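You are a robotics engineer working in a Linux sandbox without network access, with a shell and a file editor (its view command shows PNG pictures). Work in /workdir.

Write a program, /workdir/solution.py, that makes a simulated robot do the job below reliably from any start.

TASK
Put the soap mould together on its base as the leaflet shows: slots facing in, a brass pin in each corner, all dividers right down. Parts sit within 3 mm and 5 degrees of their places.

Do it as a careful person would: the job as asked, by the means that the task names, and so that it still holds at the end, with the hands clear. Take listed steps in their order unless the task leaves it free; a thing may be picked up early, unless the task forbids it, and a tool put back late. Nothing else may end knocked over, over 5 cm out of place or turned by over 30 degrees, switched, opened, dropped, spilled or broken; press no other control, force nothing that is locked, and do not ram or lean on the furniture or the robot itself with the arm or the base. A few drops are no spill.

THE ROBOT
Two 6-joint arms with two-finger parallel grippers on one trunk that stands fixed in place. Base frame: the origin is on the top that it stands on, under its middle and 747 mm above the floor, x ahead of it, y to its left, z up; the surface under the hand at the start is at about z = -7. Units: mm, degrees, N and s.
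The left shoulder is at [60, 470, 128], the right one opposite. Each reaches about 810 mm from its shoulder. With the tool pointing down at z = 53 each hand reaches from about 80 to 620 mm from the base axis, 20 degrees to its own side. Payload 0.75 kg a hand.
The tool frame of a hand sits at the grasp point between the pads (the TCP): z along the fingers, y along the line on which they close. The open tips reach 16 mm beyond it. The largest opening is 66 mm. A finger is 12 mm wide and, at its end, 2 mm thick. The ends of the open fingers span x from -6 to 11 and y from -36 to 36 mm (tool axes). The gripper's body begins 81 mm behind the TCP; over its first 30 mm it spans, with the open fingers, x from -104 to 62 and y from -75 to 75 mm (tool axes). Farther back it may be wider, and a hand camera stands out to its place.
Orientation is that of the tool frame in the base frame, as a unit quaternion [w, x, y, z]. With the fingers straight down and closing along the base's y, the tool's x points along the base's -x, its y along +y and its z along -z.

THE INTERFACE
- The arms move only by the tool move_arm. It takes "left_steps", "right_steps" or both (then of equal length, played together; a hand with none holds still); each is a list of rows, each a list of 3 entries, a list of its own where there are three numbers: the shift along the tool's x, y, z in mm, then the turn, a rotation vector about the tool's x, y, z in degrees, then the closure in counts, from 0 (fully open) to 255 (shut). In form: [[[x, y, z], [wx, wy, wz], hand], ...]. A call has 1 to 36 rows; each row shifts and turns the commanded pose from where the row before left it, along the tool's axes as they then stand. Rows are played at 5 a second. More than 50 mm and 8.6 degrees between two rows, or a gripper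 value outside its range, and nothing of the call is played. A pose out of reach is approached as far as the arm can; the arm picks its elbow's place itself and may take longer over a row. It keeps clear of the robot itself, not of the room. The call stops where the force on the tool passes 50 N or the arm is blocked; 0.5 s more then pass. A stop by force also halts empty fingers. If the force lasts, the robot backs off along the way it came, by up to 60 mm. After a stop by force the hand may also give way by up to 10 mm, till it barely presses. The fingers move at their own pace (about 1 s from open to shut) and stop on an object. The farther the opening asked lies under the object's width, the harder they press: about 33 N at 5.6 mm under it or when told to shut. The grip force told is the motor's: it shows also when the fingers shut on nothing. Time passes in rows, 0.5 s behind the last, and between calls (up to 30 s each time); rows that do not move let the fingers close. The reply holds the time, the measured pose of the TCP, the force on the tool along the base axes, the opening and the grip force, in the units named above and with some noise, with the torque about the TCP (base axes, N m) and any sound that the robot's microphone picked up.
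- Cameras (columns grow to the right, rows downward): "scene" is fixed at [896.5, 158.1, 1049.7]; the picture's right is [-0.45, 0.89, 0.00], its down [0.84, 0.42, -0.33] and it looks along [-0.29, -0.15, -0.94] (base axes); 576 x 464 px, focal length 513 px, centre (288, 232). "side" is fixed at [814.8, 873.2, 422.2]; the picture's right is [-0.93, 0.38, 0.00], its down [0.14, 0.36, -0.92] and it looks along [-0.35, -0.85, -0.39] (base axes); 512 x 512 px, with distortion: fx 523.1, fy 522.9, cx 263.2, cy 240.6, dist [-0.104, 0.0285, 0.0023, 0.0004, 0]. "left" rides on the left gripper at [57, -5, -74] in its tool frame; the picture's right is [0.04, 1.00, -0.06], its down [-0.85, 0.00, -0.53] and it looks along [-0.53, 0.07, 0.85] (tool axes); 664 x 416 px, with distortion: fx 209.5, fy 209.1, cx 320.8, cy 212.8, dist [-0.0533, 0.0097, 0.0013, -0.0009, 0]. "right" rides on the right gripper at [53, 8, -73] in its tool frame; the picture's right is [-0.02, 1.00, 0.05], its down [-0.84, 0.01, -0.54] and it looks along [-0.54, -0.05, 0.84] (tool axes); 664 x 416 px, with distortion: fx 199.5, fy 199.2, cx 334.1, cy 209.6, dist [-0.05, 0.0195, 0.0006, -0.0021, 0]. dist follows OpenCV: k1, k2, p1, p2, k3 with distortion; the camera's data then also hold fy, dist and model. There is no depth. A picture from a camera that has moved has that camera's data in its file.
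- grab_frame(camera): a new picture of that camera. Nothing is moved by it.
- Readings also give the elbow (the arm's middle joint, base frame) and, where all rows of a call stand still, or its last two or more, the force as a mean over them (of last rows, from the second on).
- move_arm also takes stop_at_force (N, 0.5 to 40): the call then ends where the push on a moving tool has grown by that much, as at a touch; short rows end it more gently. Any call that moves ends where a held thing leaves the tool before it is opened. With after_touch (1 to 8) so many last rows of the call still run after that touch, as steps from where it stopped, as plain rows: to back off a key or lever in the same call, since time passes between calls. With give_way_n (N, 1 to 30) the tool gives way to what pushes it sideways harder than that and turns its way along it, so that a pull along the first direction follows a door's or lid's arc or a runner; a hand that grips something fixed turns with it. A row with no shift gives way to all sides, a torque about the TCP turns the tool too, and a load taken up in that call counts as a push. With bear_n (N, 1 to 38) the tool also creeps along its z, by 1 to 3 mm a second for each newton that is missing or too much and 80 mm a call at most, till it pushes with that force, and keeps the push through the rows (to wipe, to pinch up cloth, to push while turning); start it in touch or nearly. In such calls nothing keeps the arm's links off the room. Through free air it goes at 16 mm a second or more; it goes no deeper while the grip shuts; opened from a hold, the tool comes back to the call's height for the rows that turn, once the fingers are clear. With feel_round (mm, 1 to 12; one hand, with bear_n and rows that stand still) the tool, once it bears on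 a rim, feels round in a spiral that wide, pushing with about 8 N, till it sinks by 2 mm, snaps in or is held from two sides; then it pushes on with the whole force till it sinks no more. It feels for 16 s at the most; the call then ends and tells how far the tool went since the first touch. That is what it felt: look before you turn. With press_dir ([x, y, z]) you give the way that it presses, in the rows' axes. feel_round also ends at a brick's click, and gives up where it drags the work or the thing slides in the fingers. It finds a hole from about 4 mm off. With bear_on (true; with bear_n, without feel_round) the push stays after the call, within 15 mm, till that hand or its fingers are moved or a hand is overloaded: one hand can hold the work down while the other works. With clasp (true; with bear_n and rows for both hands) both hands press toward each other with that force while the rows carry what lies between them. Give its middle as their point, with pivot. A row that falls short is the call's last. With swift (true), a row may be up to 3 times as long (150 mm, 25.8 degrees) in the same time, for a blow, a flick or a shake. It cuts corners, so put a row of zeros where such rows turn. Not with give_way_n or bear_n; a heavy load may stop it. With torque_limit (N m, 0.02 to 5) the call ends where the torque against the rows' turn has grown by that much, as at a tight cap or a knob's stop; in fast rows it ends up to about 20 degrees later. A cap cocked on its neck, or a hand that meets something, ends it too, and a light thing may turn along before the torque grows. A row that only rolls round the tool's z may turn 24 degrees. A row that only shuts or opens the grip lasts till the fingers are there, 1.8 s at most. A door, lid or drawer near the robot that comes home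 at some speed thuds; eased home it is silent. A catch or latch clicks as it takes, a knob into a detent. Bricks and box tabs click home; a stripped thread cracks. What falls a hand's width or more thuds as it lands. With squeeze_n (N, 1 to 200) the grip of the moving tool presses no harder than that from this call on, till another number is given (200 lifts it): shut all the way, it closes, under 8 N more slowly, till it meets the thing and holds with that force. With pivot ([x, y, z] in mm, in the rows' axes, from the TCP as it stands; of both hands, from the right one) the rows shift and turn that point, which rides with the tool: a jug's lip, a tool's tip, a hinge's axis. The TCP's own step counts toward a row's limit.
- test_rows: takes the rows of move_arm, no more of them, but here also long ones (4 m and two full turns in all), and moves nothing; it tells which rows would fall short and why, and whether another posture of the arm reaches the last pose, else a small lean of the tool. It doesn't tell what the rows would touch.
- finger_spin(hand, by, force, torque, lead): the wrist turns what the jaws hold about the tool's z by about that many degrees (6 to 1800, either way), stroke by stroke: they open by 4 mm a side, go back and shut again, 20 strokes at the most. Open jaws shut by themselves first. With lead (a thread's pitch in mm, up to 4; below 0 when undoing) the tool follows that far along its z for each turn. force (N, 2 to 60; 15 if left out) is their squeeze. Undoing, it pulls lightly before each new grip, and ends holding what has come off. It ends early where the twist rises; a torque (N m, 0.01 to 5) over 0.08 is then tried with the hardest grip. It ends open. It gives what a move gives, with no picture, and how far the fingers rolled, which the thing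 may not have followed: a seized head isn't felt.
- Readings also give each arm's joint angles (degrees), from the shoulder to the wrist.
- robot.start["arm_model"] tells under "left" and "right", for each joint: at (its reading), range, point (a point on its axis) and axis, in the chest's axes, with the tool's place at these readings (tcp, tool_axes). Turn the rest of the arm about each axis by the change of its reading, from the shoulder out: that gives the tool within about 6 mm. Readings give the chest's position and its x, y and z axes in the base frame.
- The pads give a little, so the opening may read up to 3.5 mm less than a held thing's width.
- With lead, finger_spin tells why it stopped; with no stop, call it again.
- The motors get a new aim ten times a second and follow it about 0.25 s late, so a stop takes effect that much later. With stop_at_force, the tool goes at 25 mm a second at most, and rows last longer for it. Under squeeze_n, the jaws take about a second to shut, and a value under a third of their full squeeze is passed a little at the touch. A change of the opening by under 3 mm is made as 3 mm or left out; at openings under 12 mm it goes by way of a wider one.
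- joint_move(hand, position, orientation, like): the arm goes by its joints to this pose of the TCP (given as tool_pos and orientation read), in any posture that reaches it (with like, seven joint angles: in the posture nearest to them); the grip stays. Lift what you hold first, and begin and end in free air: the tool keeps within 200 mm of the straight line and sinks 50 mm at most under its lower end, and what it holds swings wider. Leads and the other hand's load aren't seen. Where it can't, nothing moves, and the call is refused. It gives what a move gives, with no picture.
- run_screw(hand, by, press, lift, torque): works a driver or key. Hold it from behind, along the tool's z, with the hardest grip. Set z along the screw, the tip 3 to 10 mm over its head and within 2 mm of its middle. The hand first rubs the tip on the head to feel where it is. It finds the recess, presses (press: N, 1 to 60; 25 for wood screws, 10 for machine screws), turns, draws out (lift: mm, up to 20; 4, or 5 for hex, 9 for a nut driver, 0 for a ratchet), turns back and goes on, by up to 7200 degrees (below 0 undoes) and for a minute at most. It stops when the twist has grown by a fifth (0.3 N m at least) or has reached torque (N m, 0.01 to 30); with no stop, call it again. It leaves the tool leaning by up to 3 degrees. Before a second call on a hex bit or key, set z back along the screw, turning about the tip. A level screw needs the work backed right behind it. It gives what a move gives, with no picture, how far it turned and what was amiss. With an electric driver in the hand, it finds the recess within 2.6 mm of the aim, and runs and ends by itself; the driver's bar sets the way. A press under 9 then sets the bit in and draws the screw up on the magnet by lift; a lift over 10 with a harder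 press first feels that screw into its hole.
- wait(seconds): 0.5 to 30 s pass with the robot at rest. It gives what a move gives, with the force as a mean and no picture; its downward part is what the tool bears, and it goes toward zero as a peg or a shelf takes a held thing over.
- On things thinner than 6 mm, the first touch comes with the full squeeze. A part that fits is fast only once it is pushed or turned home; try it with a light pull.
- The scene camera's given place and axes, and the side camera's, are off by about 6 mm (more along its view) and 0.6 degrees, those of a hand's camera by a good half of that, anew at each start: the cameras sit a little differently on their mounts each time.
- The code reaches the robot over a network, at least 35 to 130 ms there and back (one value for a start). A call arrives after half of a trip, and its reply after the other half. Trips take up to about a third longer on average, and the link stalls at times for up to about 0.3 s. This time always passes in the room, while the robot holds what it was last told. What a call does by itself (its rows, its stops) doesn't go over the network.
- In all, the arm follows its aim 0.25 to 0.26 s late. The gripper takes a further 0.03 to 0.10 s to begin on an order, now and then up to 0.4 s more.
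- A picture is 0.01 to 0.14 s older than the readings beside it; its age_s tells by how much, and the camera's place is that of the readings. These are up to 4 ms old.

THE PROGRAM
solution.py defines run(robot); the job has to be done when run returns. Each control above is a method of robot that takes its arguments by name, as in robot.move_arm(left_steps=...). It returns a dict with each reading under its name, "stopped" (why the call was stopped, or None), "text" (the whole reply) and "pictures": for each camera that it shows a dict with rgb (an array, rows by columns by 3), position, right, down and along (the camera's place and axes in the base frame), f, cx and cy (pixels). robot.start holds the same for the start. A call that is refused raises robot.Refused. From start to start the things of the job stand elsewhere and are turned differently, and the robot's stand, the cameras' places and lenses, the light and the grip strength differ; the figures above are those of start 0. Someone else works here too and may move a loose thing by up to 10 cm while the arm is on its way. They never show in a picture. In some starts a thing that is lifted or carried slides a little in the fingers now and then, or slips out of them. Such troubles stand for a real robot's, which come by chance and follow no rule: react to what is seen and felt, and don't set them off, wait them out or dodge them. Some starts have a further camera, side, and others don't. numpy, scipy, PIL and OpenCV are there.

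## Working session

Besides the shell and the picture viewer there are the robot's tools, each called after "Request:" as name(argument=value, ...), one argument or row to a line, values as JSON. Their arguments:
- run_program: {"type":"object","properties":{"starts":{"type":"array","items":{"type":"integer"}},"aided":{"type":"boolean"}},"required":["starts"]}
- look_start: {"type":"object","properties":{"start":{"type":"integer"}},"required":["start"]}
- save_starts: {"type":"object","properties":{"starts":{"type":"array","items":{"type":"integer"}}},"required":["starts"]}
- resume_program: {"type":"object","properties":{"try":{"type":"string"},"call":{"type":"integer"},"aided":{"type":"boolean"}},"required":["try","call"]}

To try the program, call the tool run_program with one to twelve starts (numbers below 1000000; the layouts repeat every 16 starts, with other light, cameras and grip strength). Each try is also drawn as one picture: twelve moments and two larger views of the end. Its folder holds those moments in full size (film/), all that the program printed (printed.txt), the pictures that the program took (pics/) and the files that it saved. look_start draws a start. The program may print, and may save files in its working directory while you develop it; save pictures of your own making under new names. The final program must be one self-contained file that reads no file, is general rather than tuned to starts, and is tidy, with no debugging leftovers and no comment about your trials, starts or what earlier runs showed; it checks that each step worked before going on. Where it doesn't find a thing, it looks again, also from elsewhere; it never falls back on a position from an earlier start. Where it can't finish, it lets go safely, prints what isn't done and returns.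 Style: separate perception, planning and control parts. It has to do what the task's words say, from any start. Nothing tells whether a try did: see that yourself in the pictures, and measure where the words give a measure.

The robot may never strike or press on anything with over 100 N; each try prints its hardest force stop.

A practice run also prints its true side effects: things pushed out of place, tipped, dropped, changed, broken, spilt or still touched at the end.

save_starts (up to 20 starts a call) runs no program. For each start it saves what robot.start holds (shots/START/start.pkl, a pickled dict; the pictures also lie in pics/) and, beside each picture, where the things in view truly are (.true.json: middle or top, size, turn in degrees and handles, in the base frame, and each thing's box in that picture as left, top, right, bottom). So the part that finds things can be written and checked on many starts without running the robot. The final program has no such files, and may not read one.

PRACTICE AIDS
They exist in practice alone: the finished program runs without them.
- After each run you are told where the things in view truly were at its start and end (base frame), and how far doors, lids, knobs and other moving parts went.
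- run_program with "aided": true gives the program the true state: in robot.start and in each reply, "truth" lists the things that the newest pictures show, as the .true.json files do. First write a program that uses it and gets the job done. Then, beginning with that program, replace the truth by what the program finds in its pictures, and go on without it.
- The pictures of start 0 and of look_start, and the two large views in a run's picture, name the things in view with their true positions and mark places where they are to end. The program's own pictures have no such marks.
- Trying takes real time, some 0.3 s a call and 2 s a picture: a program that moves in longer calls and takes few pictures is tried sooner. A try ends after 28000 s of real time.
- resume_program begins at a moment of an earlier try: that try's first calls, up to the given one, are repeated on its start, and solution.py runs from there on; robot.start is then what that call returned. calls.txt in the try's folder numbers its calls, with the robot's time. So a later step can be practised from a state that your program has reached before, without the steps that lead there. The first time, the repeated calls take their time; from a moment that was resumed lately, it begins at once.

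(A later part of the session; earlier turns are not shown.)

View /workdir/v/a.png

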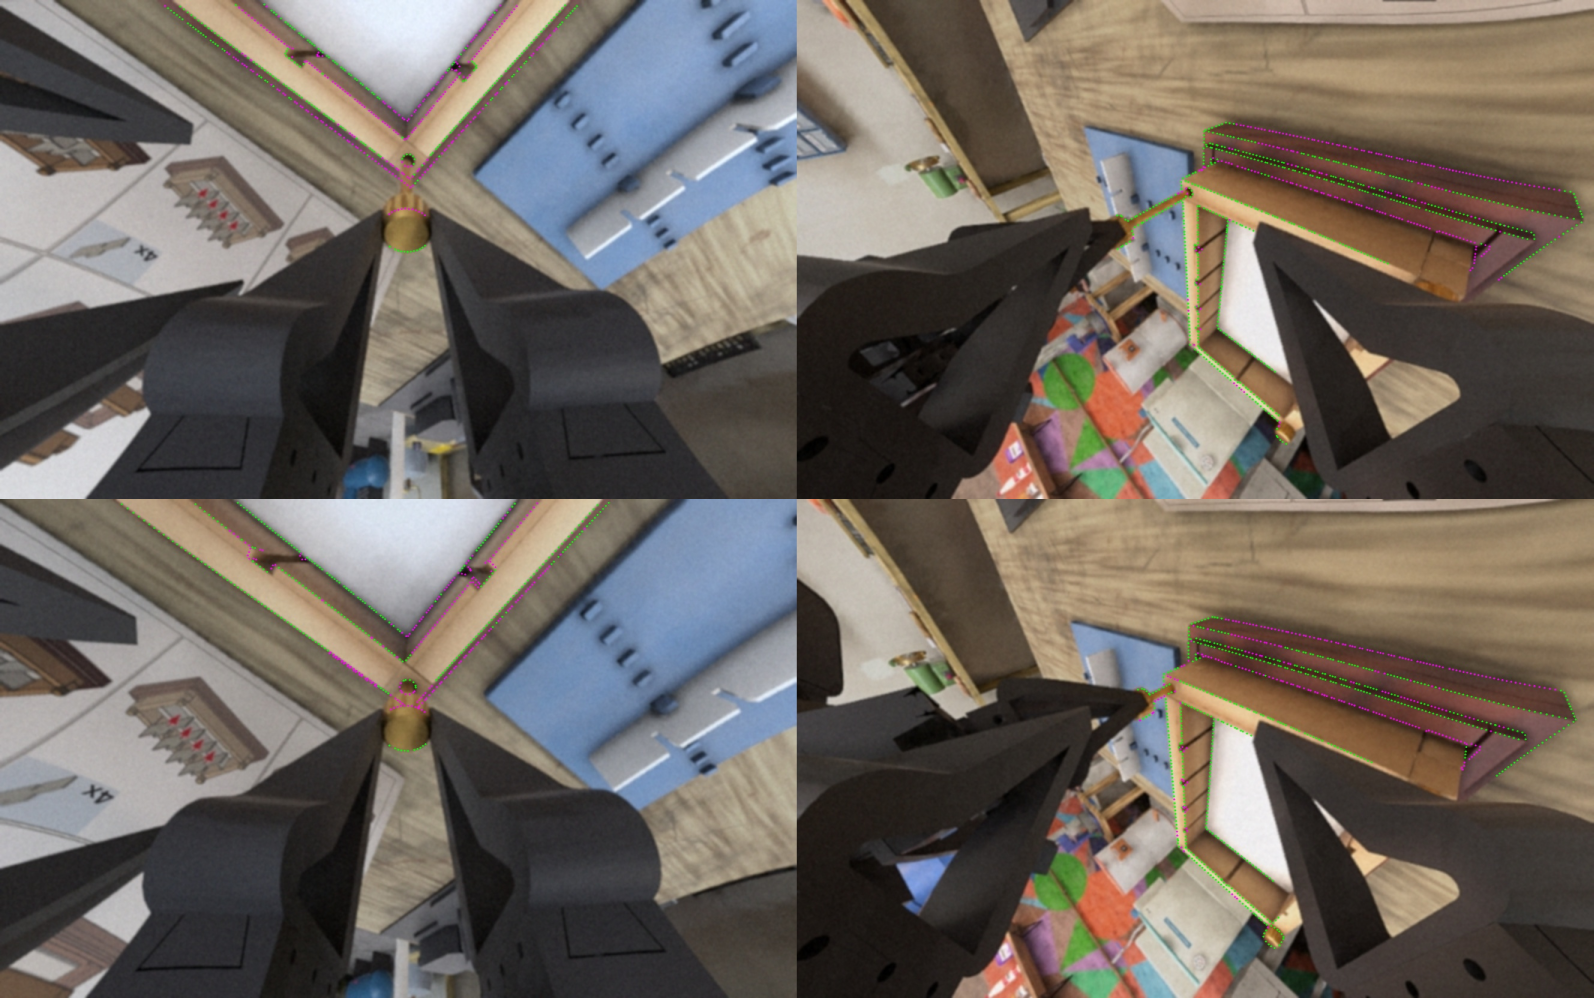

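```bash
cd /workdir; cat src/g_planning.py; sed -n 120,211p src/b_models.py
```

```text
# ======================================================================================================
# Planning: reach, obstacles, routes and viewpoints
# ======================================================================================================

ARM_RADIUS = 35
JOINT_RANGE = np.array([(-150, 150), (-90, 64), (33, 165), (-165, 165), (13, 120), (-168, 168)])


def strain(joints):
    """Zero for an easy posture, rising toward the joints' limits and infinite beyond them."""
    room = np.minimum(joints - JOINT_RANGE[:, 0], JOINT_RANGE[:, 1] - joints)
    return np.where((room < 0).any(-1), np.inf, (np.clip(1 - room / 12, 0, 1) ** 2).sum(-1))


def reach(arm, tools, lift, terrain):
    """The strain of working at these tool poses and of rising straight from them, with the arm clear of things."""
    low, high = arm.linkage.joints(tools), arm.linkage.joints(shift(z=lift) @ tools)
    costs = np.where(np.abs(high - low).max(-1) < 50, (strain(low) + strain(high)) / 2, np.inf)
    room = terrain.headroom(underside(arm, low[np.isfinite(costs)]), ARM_RADIUS)
    costs[np.isfinite(costs)] += np.where(room < 0, np.inf, np.clip(1 - room / 20, 0, 1))
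    return costs


@cache
def hand_points(width):
    """Points on a hand: dense ones on the fingers, sparse ones on the rest."""
    fingers = whole_fingers(width)
    fine, coarse = skin(fingers, 3.0), skin(fingers, 7.0)
    return np.vstack([fine[fine[:, 2] > -14], coarse[coarse[:, 2] <= -14]]), skin(palm_solids(), 16.0)


def underside(arm, joints):
    """Points under the upper arm and the forearm."""
    places = np.stack([f[..., :3, 3] for f in arm.linkage.frames(joints)[1:4]], -2)
    return np.concatenate(np.linspace(places[..., :2, :], places[..., 1:, :], 12)[3:], -2) - ARM_RADIUS * UP


def slices(corners, count):
    """A solid cut across into so many."""
    return [np.vstack(pair) for pair in itertools.pairwise(np.linspace(*np.split(corners, 2), count + 1))]


class Terrain:
    """How high the obstacles reach over each square millimetre of the table."""

    CORNER, SIZE = np.array([-50, -800]), np.array([950, 1600])
    TRUNK = Node('trunk', np.eye(4), Shape([box((-60, 40), (-200, 200), (0, 900), BLACK)]))

    def __init__(self, table, bodies):
        self.table = table
        self.maps = {0: np.full(self.SIZE[::-1], table, np.float32)}
        solids = [piece for body in (self.TRUNK, *bodies) for corners in body.shape.solids
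                  for piece in slices(apply(body.pose, corners), 6 if body.kind == PIN else 1)]
        for corners in sorted(solids, key=lambda c: c[:, 2].max()):
            outline = cv2.convexHull(((corners[:, :2] - self.CORNER) * 16).astype(np.int32))
            cv2.fillConvexPoly(self.maps[0], outline, float(max(corners[:, 2].max(), table)), shift=4)

    def headroom(self, points, margin):
        """The least height of each set of points over the obstacles within a margin of them."""
        if margin not in self.maps:
            disc = cv2.getStructuringElement(cv2.MORPH_ELLIPSE, (2 * margin + 1, 2 * margin + 1))
            self.maps[margin] = cv2.dilate(self.maps[0], disc)
        cells = np.clip(points[..., :2] - self.CORNER + 0.5, 0, self.SIZE - 1).astype(int)
        return (points[..., 2] - self.maps[margin][cells[..., 1], cells[..., 0]]).min(-1)

    def crowding(self, tools, width, opening):
        """Zero where a hand has room to come down and shut, more where it is tight, infinite where not."""
        fingers, palm = (apply(tools, points) for points in hand_points(round(opening)))
        shut = apply(tools, fingertip_shape(round(width + 2)).corners)
        touching = np.maximum(-self.headroom(fingers, 0), 0)
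        blocked = (touching > 3.5) | (self.headroom(shut, 0) < -0.7) | (self.headroom(palm, 7) < 4)
        tight = (touching / 4 + sum(0.4 * (self.headroom(fingers, margin) < -2) for margin in (1, 2, 4))
                 + 0.5 * (self.headroom(palm, 15) < 12))
        return np.where(blocked, np.inf, tight)


def surroundings(world, *ignored):
    return Terrain(world.table, [body for body in world.bodies if body not in ignored])


def swept_points(arm, joints):
    """Points on the arm, its hand and what it holds."""
    points = [p[::3] for p in hand_points(FULL_OPENING)] + [hand_points(0)[0][::9]]
    if arm.load is not None:
        points.append(apply(arm.load.local, arm.load.shape.edge_points[0][::8]))
    line, sides = underside(arm, joints), ARM_RADIUS * np.array([(0, 0, 0), (1, 0, 0), (-1, 0, 0), (0, 1, 0), (0, -1, 0)])
    return np.concatenate([apply(arm.linkage.tool(joints), np.vstack(points)), *(line + side for side in sides)], -2)


def raised(arm, joints, level):
    """The posture with hand and load above a level, drawn in as far as the arm's length requires."""
    tool = shift(z=max(0, level - swept_points(arm, joints)[:, 2].min())) @ arm.linkage.tool(joints)
    wrist = arm.linkage.wrist(tool)
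    excess = max(0, length(wrist[:2]) - np.sqrt(max(595 ** 2 - wrist[2] ** 2, 0)))
    found = arm.linkage.joints(shift(*(-excess * unit(wrist[:2]))) @ tool)
    return np.clip(joints + np.clip(wrap(found - joints), -50, 50), *JOINT_RANGE.T)


def balls(arm, joints):
    """Centres and radii of balls that cover an arm and its hand."""
    frames = arm.linkage.frames(joints)
    forearm = np.moveaxis(np.linspace(frames[2][..., :3, 3], frames[3][..., :3, 3], 7), 0, -2)
    return np.concatenate([apply(frames[5], HAND_BALLS[:, :3]), forearm], -2), np.r_[HAND_BALLS[:, 3], [42] * 7]


def loaded_balls(arm, joints):
    """Balls that also cover what the hand holds."""
    centres, radii = balls(arm, joints)
    if arm.load is None:
        return centres, radii
    load = apply(arm.linkage.tool(joints) @ arm.load.local, arm.load.shape.edge_points[0][::12])
    return np.concatenate([centres, load], -2), np.r_[radii, [4] * load.shape[-2]]


def gap(first, second):
    """The least distance between two sets of balls."""
    (a, r), (b, s) = first, second
    return (length(a[..., :, None, :] - b[..., None, :, :]) - r[:, None] - s).min((-1, -2))


def route(arm, goal, terrain, other):
    """Postures that lead to a tool pose, over all obstacles and past the other arm's balls; and the room left."""
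    start, end = arm.joints, arm.linkage.joints(goal)
    best, most = None, -np.inf
    for level in (0, 120, 160, 200, 250, 310):
        a, b = (raised(arm, joints, terrain.table + level) for joints in (start, end))
        across = np.linspace(a, b, 40)
        whole = np.vstack([np.linspace(start, a, 6), across, np.linspace(b, end, 6)])
        room = min(terrain.headroom(swept_points(arm, across), 15).min(),
                   gap(loaded_balls(arm, whole), other).min() + 5)
        if room > most + 3:
            best, most = [a, b, end], room
        if room > min(25, 5 + np.abs(end - start).max()):
            break
    return best, most


def parked(arm):
    return move(arm.linkage.shoulder) @ turn('z', 35 * arm.outward) @ shift(260, 0, 70) @ POINTING_DOWN


def overlooks(arm):
    """Poses high over the table, for looking before anything on it is known."""
    return move(arm.linkage.shoulder) @ turn('z', np.array([-15, -55]) * arm.outward) @ shift(300, 0, 215) @ POINTING_DOWN


def viewpoints(arm, target, terrain, distances, slants, dip=22):
    """Tool poses, well clear of everything, whose camera sees a target above the fingertips."""
    distance, slant, bearing, roll = combinations(distances, slants, np.arange(0, 360, 20), np.arange(0, 360, 30))
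    cameras = (move(target) @ turn('z', bearing) @ turn('y', slant) @ shift(z=distance) @ turn('z', roll)
               @ POINTING_DOWN @ turn('x', -dip))
    tools = cameras @ inverse(arm.mount)
    joints = arm.linkage.joints(tools)
    sight = np.moveaxis(np.linspace(target, cameras[:, :3, 3], 16), 0, 1)
    easy = (strain(joints) < 0.6) & (terrain.headroom(sight[:, 7:], 15) > -15)
    tools, joints = tools[easy], joints[easy]
    return tools[terrain.headroom(swept_points(arm, joints), 25) > 22]


def varied(arm, tools, traits, count):
    """So many of these poses, as unlike in their traits as can be, in a short tour."""
    chosen = [int(length(traits - np.median(traits, 0)).argmin())] if len(tools) else []
    while len(chosen) < min(count, len(tools)):
        chosen.append(int(length(traits[:, None] - traits[chosen]).min(1).argmax()))
    return sorted(tools[chosen], key=lambda tool: arm.linkage.joints(tool)[5] * np.sign(1e-3 - arm.joints[5]))


def calibration_poses(arm, target, terrain, count):
    """Views of a target in postures that differ in every joint."""
    for distance, slants in ((235, (0, 15, 30, 42)), (320, (15, 30, 42, 52))):
        tools = viewpoints(arm, target, terrain, [distance], slants)
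        if len(tools) > 6 * count:
            break
    return varied(arm, tools, arm.linkage.joints(tools) * (2, 2, 1.5, 1, 1.5, 0.5), count)


def search_poses(arm, target, terrain, count):
    """Views of a target from several sides, as steep as the arm's reach allows."""
    for distance, slants in ((220, (0, 12, 24)), (240, (12, 24, 36)), (300, (24, 36, 48)), (400, (36, 48, 58))):
        tools = viewpoints(arm, target, terrain, [distance], slants)
        if len(tools) > 12 * count:
            break
    return varied(arm, tools, np.hstack([(tools @ arm.mount)[:, :3, 3], 20 * tools[:, :3, 1]]), count)


def lookouts(watcher, worker, seat, terrain):
    """Poses, the best first, from which one hand can watch the other put its part into a seat."""
    part = worker.load
    over = seat.pose @ shift(z=ENTRY[part.kind])
    target = apply(over, (0, 0, 12))
    tools = viewpoints(watcher, target, terrain, (150, 190, 240, 300, 380), (30, 42, 54, 66), 14)
    joints, eyes = watcher.linkage.joints(tools), (tools @ watcher.mount)[:, :3, 3]
    working = [loaded_balls(worker, worker.linkage.joints(pose @ inverse(part.local)))
               for pose in (over, seat.pose, over @ shift(z=35))]
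    room = np.min([gap(balls(watcher, joints), other) for other in working], 0)
    centres, radii = (a[:len(HAND_BALLS) + 7] for a in working[0])
    sight = apply(over, seat.ends * (1, 1, 0)) - eyes[:, None]
    offsets = centres - eyes[:, None, None]
    along = np.minimum(np.sum(offsets * unit(sight)[:, :, None], -1), length(sight)[..., None])
    hidden = (length(offsets - along[..., None] * unit(sight)[:, :, None]) < radii + 8).any(-1).mean(-1)
    askew = wrap(angle_between((eyes - target)[:, :2], worker.tool.pose[:2, 1]), 180)
    costs = (length(eyes - target) / 110 + 1.6 * np.sin(np.radians(askew)) ** 2 + 3 * hidden + strain(joints)
             + ((angle_between(eyes - target, UP) - 55) / 30) ** 2 + np.abs(joints[:, 5] - watcher.joints[5]) / 400)
    return [tools[k] for k in np.argsort(costs) if room[k] > 35]
                       (-92, 0, -112, 28), (0, 0, -145, 44), (0, 0, -195, 44)])


def finger_solids(width, sections):
    """Both fingers, from cross-sections: z, the span in x and the span in y beyond the pad."""
    def ring(side, z, x, y):
        return [(x[i], side * (width / 2 + y[j]), z) for i, j in ((0, 0), (1, 0), (1, 1), (0, 1))]
    return [Solid(ring(side, *a), ring(side, *b), BLACK) for side in (1, -1) for a, b in itertools.pairwise(sections)]


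@cache
def fingertip_shape(width):
    """The straight-edged ends of the fingers."""
    return Shape(finger_solids(width, [(FINGERTIP, (-1.5, 8.3), (-0.5, 0.7)), (-40, (-19.6, 19.6), (4, 23.5))]))


def whole_fingers(width):
    return finger_solids(width, [(FINGERTIP, (-1.5, 8.3), (0, 1.5)), (-22, (-14, 16), (2, 16.5)),
                                 (-36, (-25, 26), (2, 23)), (-50, (-25, 26), (2, 27)), (-81, (-18, 18), (0, 32))])


def palm_solids():
    """The rail, the camera, the bracket across from it and the wrist."""
    rail = [(-20, -75), (20, -75), (33, -40), (33, 40), (20, 75), (-20, 75), (-33, 40), (-33, -40)]
    return [prism(rail, 'z', -106, -81, BLACK),
            prism([(30, -81), (44, -66), (66, -66), (74, -86), (60, -102), (30, -106)], 'y', -20, 20, BLACK),
            prism([(-30, -88), (-104, -93), (-116, -118), (-70, -148), (-30, -140)], 'y', -23, 23, BLACK),
            cone(0, 0, (-225, -100), (42, 42), BLACK, 8)]


@cache
def hand_shape(width):
    return Shape(whole_fingers(width) + palm_solids())


def skin(solids, spacing):
    """Points spread over the faces of convex solids."""
    points = []
    for solid in solids:
        lower, upper = np.split(solid.corners, 2)
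        hubs = [np.broadcast_to(ring.mean(0), ring.shape) for ring in (lower, upper)]
        for a, b in itertools.pairwise([hubs[0], lower, upper, hubs[1]]):
            for ring in np.linspace(a, b, int(2 * length(b - a).max() / spacing) + 2):
                points += [np.linspace(p, q, int(2 * length(q - p) / spacing) + 2)
                           for p, q in zip(ring, np.roll(ring, 1, 0))]
    points = np.vstack([solid.corners for solid in solids] + points)
    return points[np.unique(np.floor(points / spacing), axis=0, return_index=True)[1]]


class Linkage:
    """The kinematics of one arm."""

    UPPER_ARM, FOREARM, HAND, CRANK = 305.9, 300.0, 199.7, 11.3

    def __init__(self, shoulder):
        self.shoulder = np.asarray(shoulder, float)

    def frames(self, joints):
        """The frames behind the six joints; the last is the tool's."""
        q = np.moveaxis(joints, -1, 0)
        links = [move(self.shoulder) @ turn('z', q[0]), turn('y', q[1] + self.CRANK),
                 shift(z=self.UPPER_ARM) @ turn('y', q[2] - self.CRANK), shift(z=self.FOREARM) @ turn('z', q[3]),
                 turn('y', q[4]), turn('z', q[5]) @ shift(z=self.HAND)]
        return list(itertools.accumulate(links, np.matmul))

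    def tool(self, joints):
        return self.frames(joints)[-1]

    def jacobian(self, joints):
        """The tool's shift and turn for one degree of each joint."""
        frames = np.array(self.frames(joints))
        axes = frames[np.arange(6), :3, [2, 1, 1, 2, 1, 2]]
        return np.hstack([np.radians(np.cross(axes, frames[-1, :3, 3] - frames[:, :3, 3])), axes]).T

    def wrist(self, tool):
        """Where the wrist is, seen from the shoulder."""
        return tool[..., :3, 3] - self.HAND * tool[..., :3, 2] - self.shoulder

    def joints(self, tool):
        """The joint angles for a tool pose; out of reach, the arm comes out straight."""
        x, y, z = np.moveaxis(self.wrist(tool), -1, 0)
        a, b = self.UPPER_ARM, self.FOREARM
        swing = np.arctan2(y, x)
        bend = np.arccos(np.clip((x * x + y * y + z * z - a * a - b * b) / (2 * a * b), -1, 1))
        lean = np.arctan2(np.hypot(x, y), z) - np.arctan2(b * np.sin(bend), a + b * np.cos(bend))
        cs, ss, cp, sp = (f(angle)[..., None] for angle in (swing, lean + bend) for f in (np.cos, np.sin))
        outward = cs * tool[..., 0, :3] + ss * tool[..., 1, :3]
        across = cs * tool[..., 1, :3] - ss * tool[..., 0, :3]
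        under, along = cp * outward - sp * tool[..., 2, :3], sp * outward + cp * tool[..., 2, :3]
        angles = [swing, lean, bend, np.arctan2(across[..., 2], under[..., 2]),
                  np.arccos(np.clip(along[..., 2], -1, 1)), np.arctan2(along[..., 1], -along[..., 0])]
        return np.degrees(np.stack(angles, -1)) + [0, -self.CRANK, self.CRANK, 0, 0, 0]
```

```bash
cd /workdir; cat src/g_planning2.py
```

```text
# ======================================================================================================
# Planning: which hand takes which part how, and where it changes hands
# ======================================================================================================

HANDOVER_COST, DETOUR_COST = 1.6, 2.5
BACK_OFF = 60.0
SLACK = dict.fromkeys(SLABS, 14.0) | {PIN: 8.0}


def pinch(x, z, lean, flip, shallow=0.0):
    """The tool's pose in a part's frame, with the pads on its two faces at x and z."""
    return shift(x, 0, z) @ turn('y', lean) @ turn('z', flip) @ POINTING_DOWN @ move(-PAD - shallow * UP)


def symmetries(kind):
    return turn('z', np.arange(0, 360, 10) if kind == PIN else [0, 180] if kind in DIVIDERS else [0])


def opening_for(width, slack):
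    return np.minimum(width + slack, FULL_OPENING)


def backed_off(grasps, distance=BACK_OFF):
    """Grasp poses drawn back from the part, along the fingers and somewhat more across the part."""
    return move(-distance * unit(grasps[..., :3, 2] * (0.5, 1, 1))) @ grasps


@dataclass
class Grasps:
    """Ways to hold a part: tool poses in its frame, widths, costs, and extra costs for seating it so."""

    poses: np.ndarray
    widths: np.ndarray
    costs: np.ndarray
    seating: np.ndarray

    def __getitem__(self, index):
        return Grasps(self.poses[index], self.widths[index], self.costs[index], self.seating[index])

    def clash(self, other):
        """For each pair of grasps, the cost of two hands having them at once."""
        mine, theirs = (apply(g.poses, HAND_BALLS[:, :3]).astype(np.float32) for g in (self, other))
        room = np.array([gap((hand, HAND_BALLS[:, 3]), (theirs, HAND_BALLS[:, 3])) for hand in mine])
        return np.where(room < 14, np.inf, np.clip(1 - room / 40, 0, 1))


def grasp_families(kind, scale):
    """Groups of grasps: poses, the width, the cost and the cost of seating."""
    def sweep(low, high, step=10):
        leans = np.arange(low, high + 1, step)
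        return combinations(np.unique(np.r_[leans, -leans]), (0, 180))

    if kind == PIN:
        lean, flip = sweep(0, 120)
        blind = (lean * np.where(flip, -1, 1) > 10) & (np.abs(lean) < 55)
        for shallow in (0, 3):
            yield (pinch(0, HEAD_MIDDLE * scale, lean, flip, shallow), 2 * HEAD_RADIUS * scale, 0.2 * shallow,
                   (lean / 70) ** 2 + 0.4 * blind)
            for z in (14, 28, 42):
                yield pinch(0, z * scale, *sweep(60, 165, 15), shallow + 0.5), 5.6 * scale, 0.2 + 0.1 * shallow, np.inf
        return
    _, half, top = np.multiply(SLABS[kind], scale)
    spots = {LONG_WALL: [(0, 31, 0), (45, 31, 0.6)], SHORT_WALL: [(13, 31, 0), (42, 31, 0.5)],
             LONG_DIVIDER: [(0, 29, 0), (45, 29, 0.4), (88, 29, 1.3)],
             CROSS_DIVIDER: [(0, 48, 0), (38, 31, 0.6)]}[kind]
    lean, flip = sweep(0, 60)
    for x, z, cost in sorted({(k * x * scale, z * scale, cost) for x, z, cost in spots for k in (1, -1)}):
        yield pinch(x, z, lean, flip), 2 * half, cost, (lean / 70) ** 2
        for roll in (90, -90):
            edgewise = pinch(x, 0, *sweep(0, 30, 30), shallow=max(0, 7 - half))
            yield shift(z=top / 2) @ turn('x', roll) @ edgewise, top, 1 + cost, np.inf


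def all_grasps(kind, world):
    """The grasps in which the hand touches the part with its pads alone."""
    rows = [(poses, *(np.broadcast_to(value, len(poses)) for value in rest))
            for poses, *rest in grasp_families(kind, world.scale)]
    grasps = Grasps(*(np.concatenate(column) for column in zip(*rows)))
    room = np.array([[world.shapes[kind].distance(apply(pose, points)).min() for points in hand_points(round(w + 5))]
                     for pose, w in zip(grasps.poses, grasps.widths)])
    return grasps[(room > (1, 8)).all(1)]


def approach_costs(arm, tools, widths, slack, terrain, lift):
    """The cost of coming straight down to each of these tool poses, with the fingers so much wider."""
    costs = reach(arm, tools, lift, terrain) + np.where(tools[..., 2, 2] < -0.25, 0, np.inf)
    for width in np.unique(widths):
        chosen = np.isfinite(costs) & (widths == width)
        costs[chosen] += terrain.crowding(tools[chosen], width, opening_for(width, slack))
    return costs


class Transfers:
    """The ways in which one kind of part can get from where it lies into its seats."""

    def __init__(self, kind, world, arms):
        self.kind, self.world, self.arms = kind, world, arms
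        self.grasps, self.turns = all_grasps(kind, world), symmetries(kind)
        self.lift, self.overshoot = ENTRY[kind] * world.scale + 14, shift(z=-6 * (kind in DIVIDERS))
        x, z, yaw, pitch, roll = combinations((390, 450), (170, 220), np.arange(0, 360, 20),
                                              (-70, -35, 0, 35, 70), (-90, -45, 0, 45, 90))
        self.meetings = (shift(x, 0, world.table + z) @ turn('z', yaw) @ turn('y', pitch) @ turn('x', roll)
                         @ move(-world.shapes[kind].centre))
        self.meeting_costs = z / 1000 + (kind != PIN) * ((pitch / 100) ** 2 + (roll / 150) ** 2)
        self.skyline = Terrain(world.table + 95, world.of_kind(LEAFLET))
        self.offers = [self.offer_costs(arm, self.grasps) for arm in arms]
        chances = np.exp(-10 * self.offers[0]).T @ np.exp(-10 * self.offers[1])
        with np.errstate(divide='ignore'):
            passing = HANDOVER_COST + self.grasps.clash(self.grasps) - np.minimum(np.log(chances) / 10, 0)
        self.passing = [passing, passing.T]

    def offer_costs(self, arm, grasps):
        """For each meeting place and grasp, the cost of a hand being there and backing off."""
        tools = self.meetings[:, None] @ grasps.poses
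        near, far = (arm.linkage.joints(t) for t in (tools, self.meetings[:, None] @ backed_off(grasps.poses)))
        costs = strain(near) + strain(far) + np.where(np.abs(near - far).max(-1) < 30, 0, np.inf)
        easy = np.isfinite(costs)
        centres, radii = balls(arm, near[easy])
        costs[easy] += np.where(self.skyline.headroom(centres - np.outer(radii, UP), 45) > 10, 0, np.inf)
        return costs + self.meeting_costs[:, None] / 2

    def pick_costs(self, arm, part, terrain):
        """For each of the part's symmetries and each grasp, the cost of picking it up."""
        tools = part.pose @ self.turns[:, None] @ self.grasps.poses
        slant = angle_between(tools[..., :3, 2], -UP)
        askew = np.abs(90 - angle_between(tools[..., :3, 1], UP))
        costs = approach_costs(arm, tools, self.grasps.widths, SLACK[self.kind], terrain, 35)
        return costs + self.grasps.costs + (slant / 80) ** 2 + (askew / 35) ** 2

    def seat_costs(self, arm, grasps, seats, terrain):
        """For each seat, symmetry and grasp, the cost of putting the part in."""
        tools = self.overshoot @ np.array([seat.pose for seat in seats])[:, None, None] @ self.turns[:, None] @ grasps.poses
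        able = np.isfinite(grasps.seating)
        costs = np.full(tools.shape[:3], np.inf)
        costs[..., able] = approach_costs(arm, tools[:, :, able], grasps.widths[able], 8, terrain, self.lift)
        return 1.5 * costs + grasps.seating

    def to_go(self, final):
        """For each hand and grasp, the least cost up to the end, by way of up to three handovers."""
        costs = final
        for _ in range(3):
            costs = [np.minimum(final[k], (self.passing[k] + self.grasps.costs + costs[1 - k]).min(1)) for k in (0, 1)]
        return costs

    def to_hold(self, part, terrain):
        """For each hand and grasp, the least cost of coming to hold a part so."""
        picked = costs = [self.pick_costs(arm, part, terrain).min(0) for arm in self.arms]
        for _ in range(2):
            costs = [np.minimum(picked[k], (self.passing[k] + costs[1 - k]).min(1) + self.grasps.costs) for k in (0, 1)]
        return costs

    def remaining(self, seats):
        terrain = surroundings(self.world, *self.world.loose(self.kind), *[seat.occupant for seat in seats])
        return self.to_go([self.seat_costs(arm, self.grasps, seats, terrain).min((0, 1)) for arm in self.arms]), terrain

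    def laying_costs(self):
        """For each grasp, the cost of leaving the part on the table."""
        if self.kind != PIN:
            return np.minimum(self.grasps.seating, 3)
        slant = np.abs(angle_between(self.grasps.poses[:, :3, 2], UP) - 90)
        return np.where(slant < 45, (slant / 45) ** 2, np.inf)

    def best_pick(self, parts, seats, obstacles=None):
        """The cheapest way to pick up one of these parts for one of these seats, or for putting it down again."""
        onward = self.remaining(seats)[0] if seats else [self.laying_costs()] * 2
        options = []
        for part in parts:
            terrain = Terrain(self.world.table, [body for body in obstacles or self.world.bodies if body is not part])
            for arm, rest in zip(self.arms, onward):
                costs = self.pick_costs(arm, part, terrain) + rest
                for failed in part.failed_picks:
                    tools = part.pose @ self.turns[:, None] @ self.grasps.poses
                    costs += 1.5 * np.exp(-length((tools - failed)[..., :3, :] / (0.5, 0.5, 0.5, 10)).sum(-1) / 2)
                k, g = np.unravel_index(costs.argmin(), costs.shape)
                options.append(Pick(costs[k, g], arm, part, self.turns[k], self.grasps[g]))
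        return min(options, key=lambda option: option.cost)

    def next_move(self, arm, seats):
        """What to do with the part in a hand: seat it, or pass it to the other hand."""
        other = 1 - self.arms.index(arm)
        held = replace(arm.grasp, poses=inverse(arm.load.local))[None]
        onward, terrain = self.remaining(seats)
        direct = self.seat_costs(arm, held, seats, terrain)[..., 0]
        passing = (self.offer_costs(arm, held) + self.offers[other] + held.clash(self.grasps)
                   + HANDOVER_COST + self.grasps.costs + onward[other])
        for index in np.argsort(passing, axis=None)[:60]:
            m, g = np.unravel_index(index, passing.shape)
            if passing[m, g] >= direct.min():
                break
            taker, grasp = self.arms[other], self.grasps[g]
            giving = arm.linkage.joints(self.meetings[m] @ held.poses[0])
            taking = taker.linkage.joints(self.meetings[m] @ grasp.poses)
            waiting = self.meetings[m] @ backed_off(grasp.poses)
            if (gap(balls(arm, giving), balls(taker, taking)) > 13
                    and route(taker, waiting, terrain, loaded_balls(arm, giving))[1] > 15):
                return Handover(arm, taker, self.meetings[m], grasp)
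        s, k = np.unravel_index(direct.argmin(), direct.shape)
        return Seating(arm, seats[s], self.turns[k]) if np.isfinite(direct[s, k]) else None


Pick = namedtuple('Pick', 'cost arm part turn grasp')
Handover = namedtuple('Handover', 'giver taker meeting grasp')
Seating = namedtuple('Seating', 'arm seat turn')


def next_pick(world, transfers, kind):
    """The pick that does most for a kind of part: of one for its seat or a better place, or of what is in its way."""
    parts, seats = world.loose(kind), world.free_seats(kind)
    plan = transfers[kind].best_pick(parts, seats)
    if plan.cost < DETOUR_COST:
        return plan
    options = [(plan.cost, plan)]
    for part in [part for part in parts if part.moves < 2]:
        plan = transfers[kind].best_pick([part], [])
        options.append((plan.cost + DETOUR_COST + HANDOVER_COST + 3 * (kind != PIN), plan))
    slabs = [slab for slab in world.loose(*SLABS) if slab.kind != kind and slab.moves < 2]
    unhindered = transfers[kind].best_pick(parts, seats, [body for body in world.bodies if body not in slabs])
    for slab in slabs:
        distance = slab.shape.distance(apply(inverse(slab.pose), [unhindered.part.centre]))[0]
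        if distance < 130:
            plan = transfers[slab.kind].best_pick([slab], [])
            options.append((unhindered.cost + DETOUR_COST + plan.cost / 10 + distance / 30, plan))
    return min(options, key=lambda option: option[0])[1]


def walled_in(world, base_pose):
    """The obstacles that will be there once the walls stand on the base in this pose."""
    return world.of_kind(WALL_BOARD, PIN_BOARD, LEAFLET) + [Node(BASE, base_pose, world.base.shape)] + [
        Node(seat.kind, base_pose @ seat.local, world.shapes[seat.kind]) for seat in world.seats if seat.kind in WALLS]


def early_pick(world, transfer, base_pose):
    """The pick of a pin that the walls would put out of reach, if there is one."""
    for pin in [pin for pin in world.loose(PIN) if not pin.moves and not leaning(pin, 1)]:
        now, later = (transfer.best_pick([pin], [], bodies) for bodies in (world.bodies, walled_in(world, base_pose)))
        if now.cost + DETOUR_COST < later.cost:
            return now
    return None


def pushing_place(seat, arms):
    """An arm, the seat and the tool's pose on the part, for pressing it down near its higher end; or None."""
    part, world = seat.occupant, seat.world
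    half, _, top = SLABS.get(seat.kind, (0, 0, PIN_TOP))
    higher = np.sign(part.pose[2, 0]) * min(half, 45)
    lean, bearing, roll = combinations((0, 12, 24, 36, 48), np.arange(0, 360, 20), (90, 270))
    touches = (shift(higher * world.scale, 0, top * world.scale) @ turn('z', bearing) @ turn('y', lean)
               @ turn('z', roll - bearing) @ POINTING_DOWN @ shift(-PAD[0], 0, -FINGERTIP))
    terrain = surroundings(world, part)
    costs = [approach_costs(arm, part.pose @ touches, 0 * lean, 0, terrain, 35) + lean / 30 for arm in arms]
    a, k = np.unravel_index(np.argmin(costs), np.shape(costs))
    return (arms[a], seat, touches[k]) if np.isfinite(costs[a][k]) else None


def resting_poses(kind, scale):
    """How a part can be left on a level face at the origin, the best way first."""
    if kind == PIN:
        return [shift(-PIN_TOP / 2 * scale, 0, 2.4 * scale) @ turn('y', 83) @ turn('z', np.arange(0, 360, 30))]
    upright, flat = postures(kind, scale)
    return [upright.poses, flat.poses[0] @ turn('z', [0, 180])]


def free_spot(arm, world, transfer):
    """A clear place on the table, between the things and the robot, for leaving the held part on; or None."""
    part, shoulders = arm.load, [each.linkage.shoulder for each in transfer.arms]
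    obstacles = [body for body in world.of_kind(*SEATS) if body is not part] + walled_in(world, world.base.pose)
    terrain = Terrain(world.table, obstacles)
    x, y, yaw = combinations(np.arange(220, 700, 20), np.arange(-650, 650, 20), np.arange(0, 360, 30))
    spots = shift(x, y, world.table) @ turn('z', yaw)
    feet = apply(spots, np.outer(np.linspace(-0.5, 0.5, 9), (np.max(part.shape.high - part.shape.low), 0, 0)) + UP)
    known = np.vstack([apply(body.pose, body.shape.corners) for body in world.stands] + shoulders)
    planes = ConvexHull(known[:, :2]).equations
    outside = (feet[..., :2] @ planes[:, :2].T + planes[:, 2]).max((1, 2))
    from_robot = np.min([length(feet - foot * (1, 1, 0)).min(1) for foot in shoulders + [np.zeros(3)]], 0)
    costs = outside.clip(0) / 60 + sum(0.4 * (terrain.headroom(feet, margin) < 0) for margin in (45, 60))
    for pin in world.loose(PIN):
        costs += np.clip(2 - length(feet - pin.centre).min(1) / 60, 0, 2)
    clear = (outside < 70) & (from_robot > 170) & (terrain.headroom(feet, 32) > 0)
    for rests in resting_poses(part.kind, world.scale):
        poses = (spots[clear, None] @ rests).reshape(-1, 4, 4)
        tools, widths = poses @ inverse(part.local), np.full(len(poses), arm.grasp.widths)
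        total = np.repeat(costs[clear], len(rests)) + approach_costs(arm, tools, widths, 14, terrain, 50)
        total += np.abs(tools[:, 2, 1]) + 2 * (terrain.headroom(apply(tools, HAND_BALLS[7:, :3]), 60) < 0)
        if np.isfinite(total).any():
            good = distinct(np.repeat(spots[clear], len(rests), 0), total.min() + 1 - total, 8, 30)
            choices = [Body(part.kind, pose, part.shape) for pose in poses[good]]
            return transfer.best_pick(choices, world.free_seats(part.kind), obstacles).part.pose
    return None


# ======================================================================================================
# Planning: drawing the base into reach
# ======================================================================================================


class BaseMover:
    """Finds the pose, close to the base's own, in which the seats are easiest to reach, and drags toward it."""

    MOST_TURN, GYRATION, OUT_OF_REACH = 22.0, 120.0, 25.0

    def __init__(self, world, arms, transfers, home):
        self.world, self.arms, self.home = world, arms, home
        self.terrain = surroundings(world, *world.mould, *[arm.load for arm in arms])
        edges = world.base.shape.edge_points[0]
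        self.footprint = edges[edges[:, 2] < -25][::3]
        self.options, built = [], world.mould
        for transfer in transfers:
            seats = world.free_seats(transfer.kind)
            self.options += [self.seat_options(transfer, seat, holding, Terrain(world.table, built))
                             for holding in [self.holding_costs(transfer)] for seat in seats]
            built += [Node(seat.kind, seat.pose, world.shapes[seat.kind]) for seat in seats]
        for self.most_shift in (40.0, 75.0, 120.0):
            self.target = self.best_pose()
            if self.seat_costs(self.target[None]).max(initial=0) < self.OUT_OF_REACH:
                break

    def holding_costs(self, transfer):
        parts = self.world.loose(transfer.kind)
        costs = [transfer.to_hold(part, surroundings(self.world, *parts)) for part in parts]
        return np.min(costs + [np.full((2, len(transfer.grasps.poses)), 6)], 0)

    @staticmethod
    def seat_options(transfer, seat, holding, terrain):
        """The tool poses, in the base's frame, that fill a seat, their costs for each arm, and the lift."""
        able = np.isfinite(transfer.grasps.seating)
        grasps, turns = transfer.grasps[able], transfer.turns[::3 if seat.kind == PIN else 1]
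        tools = seat.local @ turns[:, None] @ grasps.poses
        crowding = terrain.crowding(transfer.overshoot @ seat.world.base.pose @ tools, grasps.widths[0], grasps.widths[0] + 8)
        costs = 1.5 * crowding + grasps.seating + holding[:, None, able]
        return tools[np.isfinite(crowding)], costs[:, np.isfinite(crowding)], transfer.lift

    def seat_costs(self, poses):
        """For each free seat and each pose of the base, the cost of filling the seat."""
        return np.reshape([[(1.5 * reach(arm, poses[:, None] @ tools, lift, self.terrain) + cost).min(
            1, initial=self.OUT_OF_REACH) for arm, cost in zip(self.arms, costs)]
            for tools, costs, lift in self.options], (-1, 2, len(poses))).min(1)

    def costs(self, poses):
        return self.seat_costs(poses).sum(0)

    def distance(self, poses, pose):
        turned = np.radians(wrap(heading(poses) - heading(pose)))
        return np.hypot(length((poses - pose)[..., :2, 3]), self.GYRATION * turned)

    def excess(self, poses):
        """How much of the allowed shift or turn is used up."""
        return np.maximum(length((poses - self.home)[..., :2, 3]) / self.most_shift,
                          np.abs(wrap(heading(poses) - heading(self.home))) / self.MOST_TURN)

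    def clear(self, poses, margin):
        return self.terrain.headroom(apply(poses, self.footprint), margin) > 0

    def best_pose(self):
        steps = np.linspace(-0.97, 0.97, 9)
        x, y, yaw = combinations(steps * self.most_shift, steps * self.most_shift, steps * self.MOST_TURN)
        poses = shift(x, y) @ self.home @ turn('z', yaw)
        poses = poses[(self.excess(poses) <= 1) & (x <= 10) & (self.clear(poses, 8) | (self.excess(poses) < 0.01))]
        nearness = np.exp(-(self.distance(poses[:, None], poses) / 11) ** 2)
        return poses[(nearness @ self.costs(poses) / nearness.sum(1) + self.distance(poses, self.home) / 60).argmin()]

    def good_enough(self):
        now, best = self.costs(np.array([self.world.base.pose, self.target]))
        return self.excess(self.world.base.pose) < 1.13 and now < best + 2.5

    def drags(self, grasps, pulls):
        """The poses that the base runs through when a point of it is pulled along a straight line."""
        poses = [np.broadcast_to(self.world.base.pose, grasps.shape)]
        for _ in range(5):
            lever = np.cross(UP, (poses[-1] @ grasps - poses[-1])[:, :3, 3])
            swing = np.sum(lever * pulls / 5, 1) / (self.GYRATION ** 2 + length(lever) ** 2)
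            poses.append(move(pulls / 5 - lever * swing[:, None]) @ poses[-1] @ turn('z', np.degrees(swing)))
        return np.stack(poses[1:], 1)

    def next_drag(self):
        """The arm, its grasp on the rim and the base's poses for the drag that comes closest to the target."""
        base, scale = self.world.base.pose, self.world.scale
        side, along, lean, flip = combinations(range(4), np.linspace(-1, 1, 9), (-35, -20, 0, 20, 35), (0, 180))
        grasps = (turn('z', 90 * side) @ shift(0, np.where(side % 2, 135.5, 88.5) * scale)
                  @ pinch(along * np.where(side % 2, 66, 115) * scale, 7 + np.abs(lean) / 25, lean, flip))
        best, least = None, self.distance(base, self.target) - 2
        terrain = surroundings(self.world, self.world.base, *[arm.load for arm in self.arms])
        for arm in [arm for arm in self.arms if not arm.load]:
            costs = 8 * approach_costs(arm, base @ grasps, np.full(len(grasps), 11), 11, terrain, 30)
            g, x, y = combinations(np.flatnonzero(np.isfinite(costs)), *[np.arange(-15, 16, 7.5)] * 2)
            paths = self.drags(grasps[g], (self.target @ grasps[g] - base @ grasps[g])[:, :3, 3] * (1, 1, 0)
                               + np.c_[x, y, 0 * x])
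            ends = paths[:, -1]
            costs = (costs[g] + np.abs(lean[g]) / 12 + 8 * reach(arm, ends @ grasps[g], 30, self.terrain)
                     + self.distance(ends, self.target) + 60 * np.maximum(self.excess(ends) - 1, 0)
                     + 3 * np.sum(~self.clear(paths, 2), 1))
            if costs.min(initial=np.inf) < least:
                least, best = costs.min(), (arm, grasps[g[costs.argmin()]], paths[costs.argmin()])
        return best
```

```bash
cd /workdir; awk '$1>=724 && $1<=900' runs/021_start29/log.txt | grep -v ' 6[0-9].[0-9]\] err' | cut -c1-130 | awk '/DELIVER|INSERT|dist|PICK /{print} $1>=775 && $1<=850 && !/DELIVER|INSERT|dist|PICK /{print}'
```

```text
 724  1124 DELIVER right
 724  1124  INSERT right seat(pin -121,74)
 727  1143     dist [231, 237] q [19.9 21.8 89.5 56.6 30.2 126.6]
 775  1192    . aim [0.9 0.3 12.8] err [-0.6 -3.5 7.4 -0.8 0.5 0.1]
 776  1193    . aim [1.6 1.3 7.6] err [-0.7 -4.6 10.8 -0.9 0.8 0.1]
 777  1195    . aim [-0.0 -0.0 30.4] err [1.1 0.3 -2.5 0.2 -0.1 0.1]
 778  1196    . aim [0.0 -0.0 27.8] err [0.5 -0.7 1.1 -0.2 -0.0 -0.0]
 780  1196    o136 ev 0.78 0.60 d [0.2 -0.0 -0.0 0.4 0.5 0.3] r 2 4 rel [0.8 -1.3 29.0 -1.0 0.1 -0.0]
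 781  1198    . aim [-1.7 0.4 23.7] err [2.8 -1.7 4.2 -0.4 -0.2 -0.1]
 782  1200    . aim [-2.7 1.0 18.3] err [3.2 -4.1 6.0 -0.6 -0.1 0.1]
 783  1202    . aim [-3.4 1.8 13.0] err [4.4 -5.5 7.6 -0.7 -0.0 0.2]
 784  1203    . aim [-3.9 2.4 7.7] err [5.1 -6.6 9.3 -0.9 0.2 0.2]
 785  1205    . aim [-4.2 2.8 2.3] err [4.1 -9.1 12.0 -1.1 0.5 0.5]
 786  1207    . aim [-0.0 0.0 27.3] err [2.2 0.4 -1.8 0.1 -0.4 0.1]
 787  1208    . aim [-0.0 -0.0 25.5] err [1.4 -0.4 1.0 0.0 -0.1 -0.0]
 789  1208    o137 ev 0.74 0.68 d [1.3 -0.0 -2.2 0.2 -0.8 0.1] r 3 3 rel [1.7 -3.2 28.3 0.6 -0.8 -0.0]
 790  1210    . aim [-0.8 0.2 23.1] err [3.0 -4.0 1.4 -0.4 -0.5 0.2]
 791  1212    . aim [-1.6 1.3 17.9] err [3.2 -5.6 5.7 -0.5 0.0 0.3]
 792  1213    . aim [-2.0 2.0 12.7] err [3.3 -6.6 8.1 -0.7 0.2 0.4]
 793  1215    . aim [-2.1 2.5 7.4] err [4.3 -7.3 8.9 -0.8 0.2 0.5]
 794  1216    . aim [-2.6 2.8 2.2] err [4.4 -8.5 11.8 -1.0 0.5 0.8]
 794  1216     failed
 797  1219   o138 ev 0.80 0.73 d [-0.2 0.0 0.5 0.7 -0.3 0.5] r 3 2 rel [1.2 -4.4 63.9 -1.2 -0.5 -0.0]
 797  1219   ENTER [0.0 0.0] -1
 800  1220    o139 ev 0.71 0.73 d [0.0 -0.1 -0.1 0.5 0.0 0.2] r 3 2 rel [-0.3 -0.3 61.6 -0.5 -0.5 -0.0]
 801  1223    . aim [-0.4 0.2 52.6] err [-0.5 -1.2 4.6 -0.7 0.3 -0.2]
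 802  1224    . aim [-0.1 0.8 52.7] err [0.6 -1.7 4.2 -1.0 -0.5 -0.7]
 803  1226    . aim [-0.6 1.2 48.1] err [-1.6 -2.2 9.2 -0.9 0.6 -0.4]
 803  1226     failed
 806  1227   o140 ev 0.70 0.72 d [-0.1 -0.1 0.1 0.5 0.0 0.3] r 3 2 rel [-1.7 -0.3 62.0 -1.2 0.2 0.0]
 806  1227   ENTER [0.0 1.4] 1
 812  1232    o141 ev 0.68 0.73 d [-0.0 -0.1 -0.0 0.5 0.2 0.3] r 3 2 rel [-1.4 1.6 60.8 -0.2 -0.1 -0.0]
 813  1234    . aim [-0.5 1.6 52.6] err [-1.9 -0.5 4.9 -0.6 0.5 -0.0]
 814  1236    . aim [0.5 1.2 52.8] err [-3.3 -0.1 4.5 -0.8 0.3 -0.8]
 815  1237    . aim [1.3 1.0 48.2] err [-3.9 -0.7 9.2 -0.7 0.9 -0.3]
 815  1237     failed
 818  1238   o142 ev 0.82 0.74 d [-0.3 -0.0 0.4 0.7 -0.3 0.4] r 3 2 rel [-0.3 -1.8 62.7 -1.1 -0.1 -0.0]
 818  1238   ENTER [0.0 -1.4] -1
 824  1243    o143 ev 0.77 0.75 d [0.2 -0.0 -0.2 0.5 0.3 0.3] r 3 2 rel [0.6 -2.0 59.4 -0.4 -0.3 0.0]
 827  1245    o144 ev 0.70 0.75 d [0.2 -0.0 -0.2 0.5 0.2 0.2] r 3 2 rel [0.0 -1.7 60.7 -0.7 -0.3 -0.0]
 828  1247    . aim [-0.6 -1.4 52.6] err [-0.8 -0.9 4.9 -0.3 0.4 0.1]
 829  1248    . aim [-0.1 -0.2 52.8] err [-1.1 -1.8 4.6 -0.1 0.4 -0.3]
 830  1250    . aim [0.1 0.4 48.2] err [-1.6 -2.7 9.2 -0.6 0.6 -0.2]
 830  1250     failed
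 833  1251   o145 ev 0.72 0.76 d [-0.0 0.0 -0.0 0.3 0.2 0.1] r 3 2 rel [-3.4 -1.0 64.8 -0.9 0.6 0.0]
 833  1251   ENTER [1.4 0.0] 1
 839  1256    o146 ev 0.68 0.77 d [-0.0 0.0 0.0 0.2 -0.2 0.1] r 3 2 rel [2.6 0.3 59.3 0.2 -0.8 0.0]
 843  1258    o147 ev 0.70 0.76 d [-0.1 0.0 0.1 0.4 0.0 0.1] r 3 2 rel [1.4 -0.3 60.7 -0.0 -0.1 -0.0]
 844  1261    . aim [0.8 0.1 52.6] err [-0.0 -2.0 4.8 -0.7 0.2 -0.0]
 845  1262    . aim [0.1 1.2 52.8] err [0.3 -3.0 4.6 -0.8 0.2 0.1]
 846  1264    . aim [-0.1 1.9 48.2] err [-0.9 -3.6 9.3 -1.2 0.6 -0.3]
 846  1264     failed
 849  1265   o148 ev 0.77 0.74 d [-0.1 0.1 0.1 0.6 0.1 0.3] r 3 2 rel [-1.5 0.7 62.6 -1.7 0.2 0.0]
 849  1265   ENTER [-1.4 0.0] -1
```

```bash
cd /workdir; grep -v ' \. aim' runs/021_start27/log.txt | awk '$1<=80 || ($1>=440 && $1<=475)' | sed 's/lw(.*cd([^)]*)//' | cut -c1-200
```

```text
   0     0 SURVEY
  44   122  FIND_MISSING 
  44   122  o001 missing []
  44   122   known: bb(500,-69,21;0) wb(503,-358,7;0) pb(537,211,21;0) ll(220,-85,133;0)  pp(625,179,46;1) pp(631,224,46;3) pp(611,284,35;53) pp(630,276,23;2)
  44   122 MAKE_READY
  44   122  BEST_POSE
  44   122    home [499.7 -69.1 31.9]/-179/0 target [460.9 -59.4 31.9]/170/0 [45.4 16.3]
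  44   122  DRAG_BASE right [128.1 43.4 15.5]/90/180 [461.3 -59.0 31.9]/170/0
  46   157   o002 ev 0.37 0.48 d [0.4 0.6 0.0 -0.0 -0.0 -0.1] r 0
  58   175   o003 ev 0.33 0.46 d [0.8 -0.1 0.0 -0.0 0.0 -0.3] r 0
  58   175   base [464.0 -59.1 31.9]/170/0
  58   175 FETCH long wall
  58   175  PICK cost 0.0
  58   175   PICK right long wall@[505.8 -403.6 36.0] g(pad[0.0 0.0 29.3] z[0.0 0.0 -1.0] x[-1.0 0.0 -0.0] w15.1)
  60   180    o004 ev 0.42 0.63 d [-0.1 0.1 0.4 0.1 0.2 -0.1] r 1
  63   183    o005 ev 0.44 0.64 d [-0.0 0.0 0.1 0.0 -0.0 -0.0] r 1
  66   188    TAKE long wall@[505.7 -403.5 36.5] g(pad[0.0 0.0 29.3] z[0.0 0.0 -1.0] x[-1.0 0.0 -0.0] w15.1)
  67   189      width 14.40 inhand [0.6 0.0 -1.0 0.0 0.1 0.0]
  69   192    o006 ev 0.46 0.60 d [-0.4 -0.2 0.7 0.2 -0.4 -0.0] r 1
  69   192 DELIVER right
  69   192  INSERT right seat(long wall 0,74)
  70   196   POST_WATCHER right seat(long wall 0,74)
  71   202     dist [140, 252] q [40.7 36.1 62.4 0.5 81.5 50.7]
  73   202   o007 ev 0.62 0.69 d [-0.3 -0.1 5.4 0.1 -0.1 -0.0] r 1 2 rel [-0.8 1.0 15.3 0.2 0.2 0.2]
  73   202   ENTER [0.0 0.0] 1
  79   207    o008 ev 0.51 0.72 d [-0.0 -0.0 0.1 0.2 0.1 0.0] r 1 2 rel [0.2 -0.8 12.0 0.1 -0.0 -0.0]
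 440   793    o081 ev 0.36 0.83 d [0.2 0.8 -0.2 -0.0 -0.0 -0.0] r 2 1 rel [-0.9 0.9 -0.7 0.1 0.0 0.0]
 444   798   o082 ev 0.53 0.91 d [-0.0 -0.0 -0.1 0.0 0.0 -0.0] r 3 2 rel [-0.9 0.5 -0.8 0.0 -0.0 -0.0]
 445   803 FETCH pin
 445   803  PICK cost 1.0
 445   803   PICK left pin@[630.4 276.2 22.7] g(pad[0.0 0.0 60.6] z[-0.9 0.0 -0.3] x[0.3 -0.0 -0.9] w17.2)
 447   810    o083 ev 0.00 0.81 d [-0.0 -0.0 0.0 0.0 -0.0 -0.0] r 3
 447   810    TROUBLE the pin is not seen where it should be
 449   815 TAKE_STOCK
 451   821  FOLLOW_STANDS 
 451   821    moved ev 0.61 0.91 0.63
 458   846  FIND_MISSING 
 458   846  o084 missing []
 458   846   known: bb(463,-60,21;0) wb(503,-358,7;0) pb(537,211,21;0)  pp(338,-109,56;0) pp(362,29,57;0) pp(589,-13,56;0) ll(221,-84,133;0) pp(618,85,-17;2)
 458   846 FETCH pin
 458   846  PICK cost inf
 458   846   TROUBLE no pin can be reached
 460   856 TAKE_STOCK
 463   864  FOLLOW_STANDS 
 463   864    moved ev 0.61 0.92 0.59
 472   900  FIND_MISSING 
 472   900  o085 missing []
 472   900   known: bb(463,-60,21;0) wb(503,-358,7;0) pb(537,211,21;0)  pp(338,-109,56;0) pp(362,29,57;0) pp(589,-13,56;0) pp(617,85,-17;3) ll(218,-91,133;0)
 472   900 FETCH pin
 472   900  PICK cost inf
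 472   900   TROUBLE no pin can be reached
 474   908 TAKE_STOCK
```

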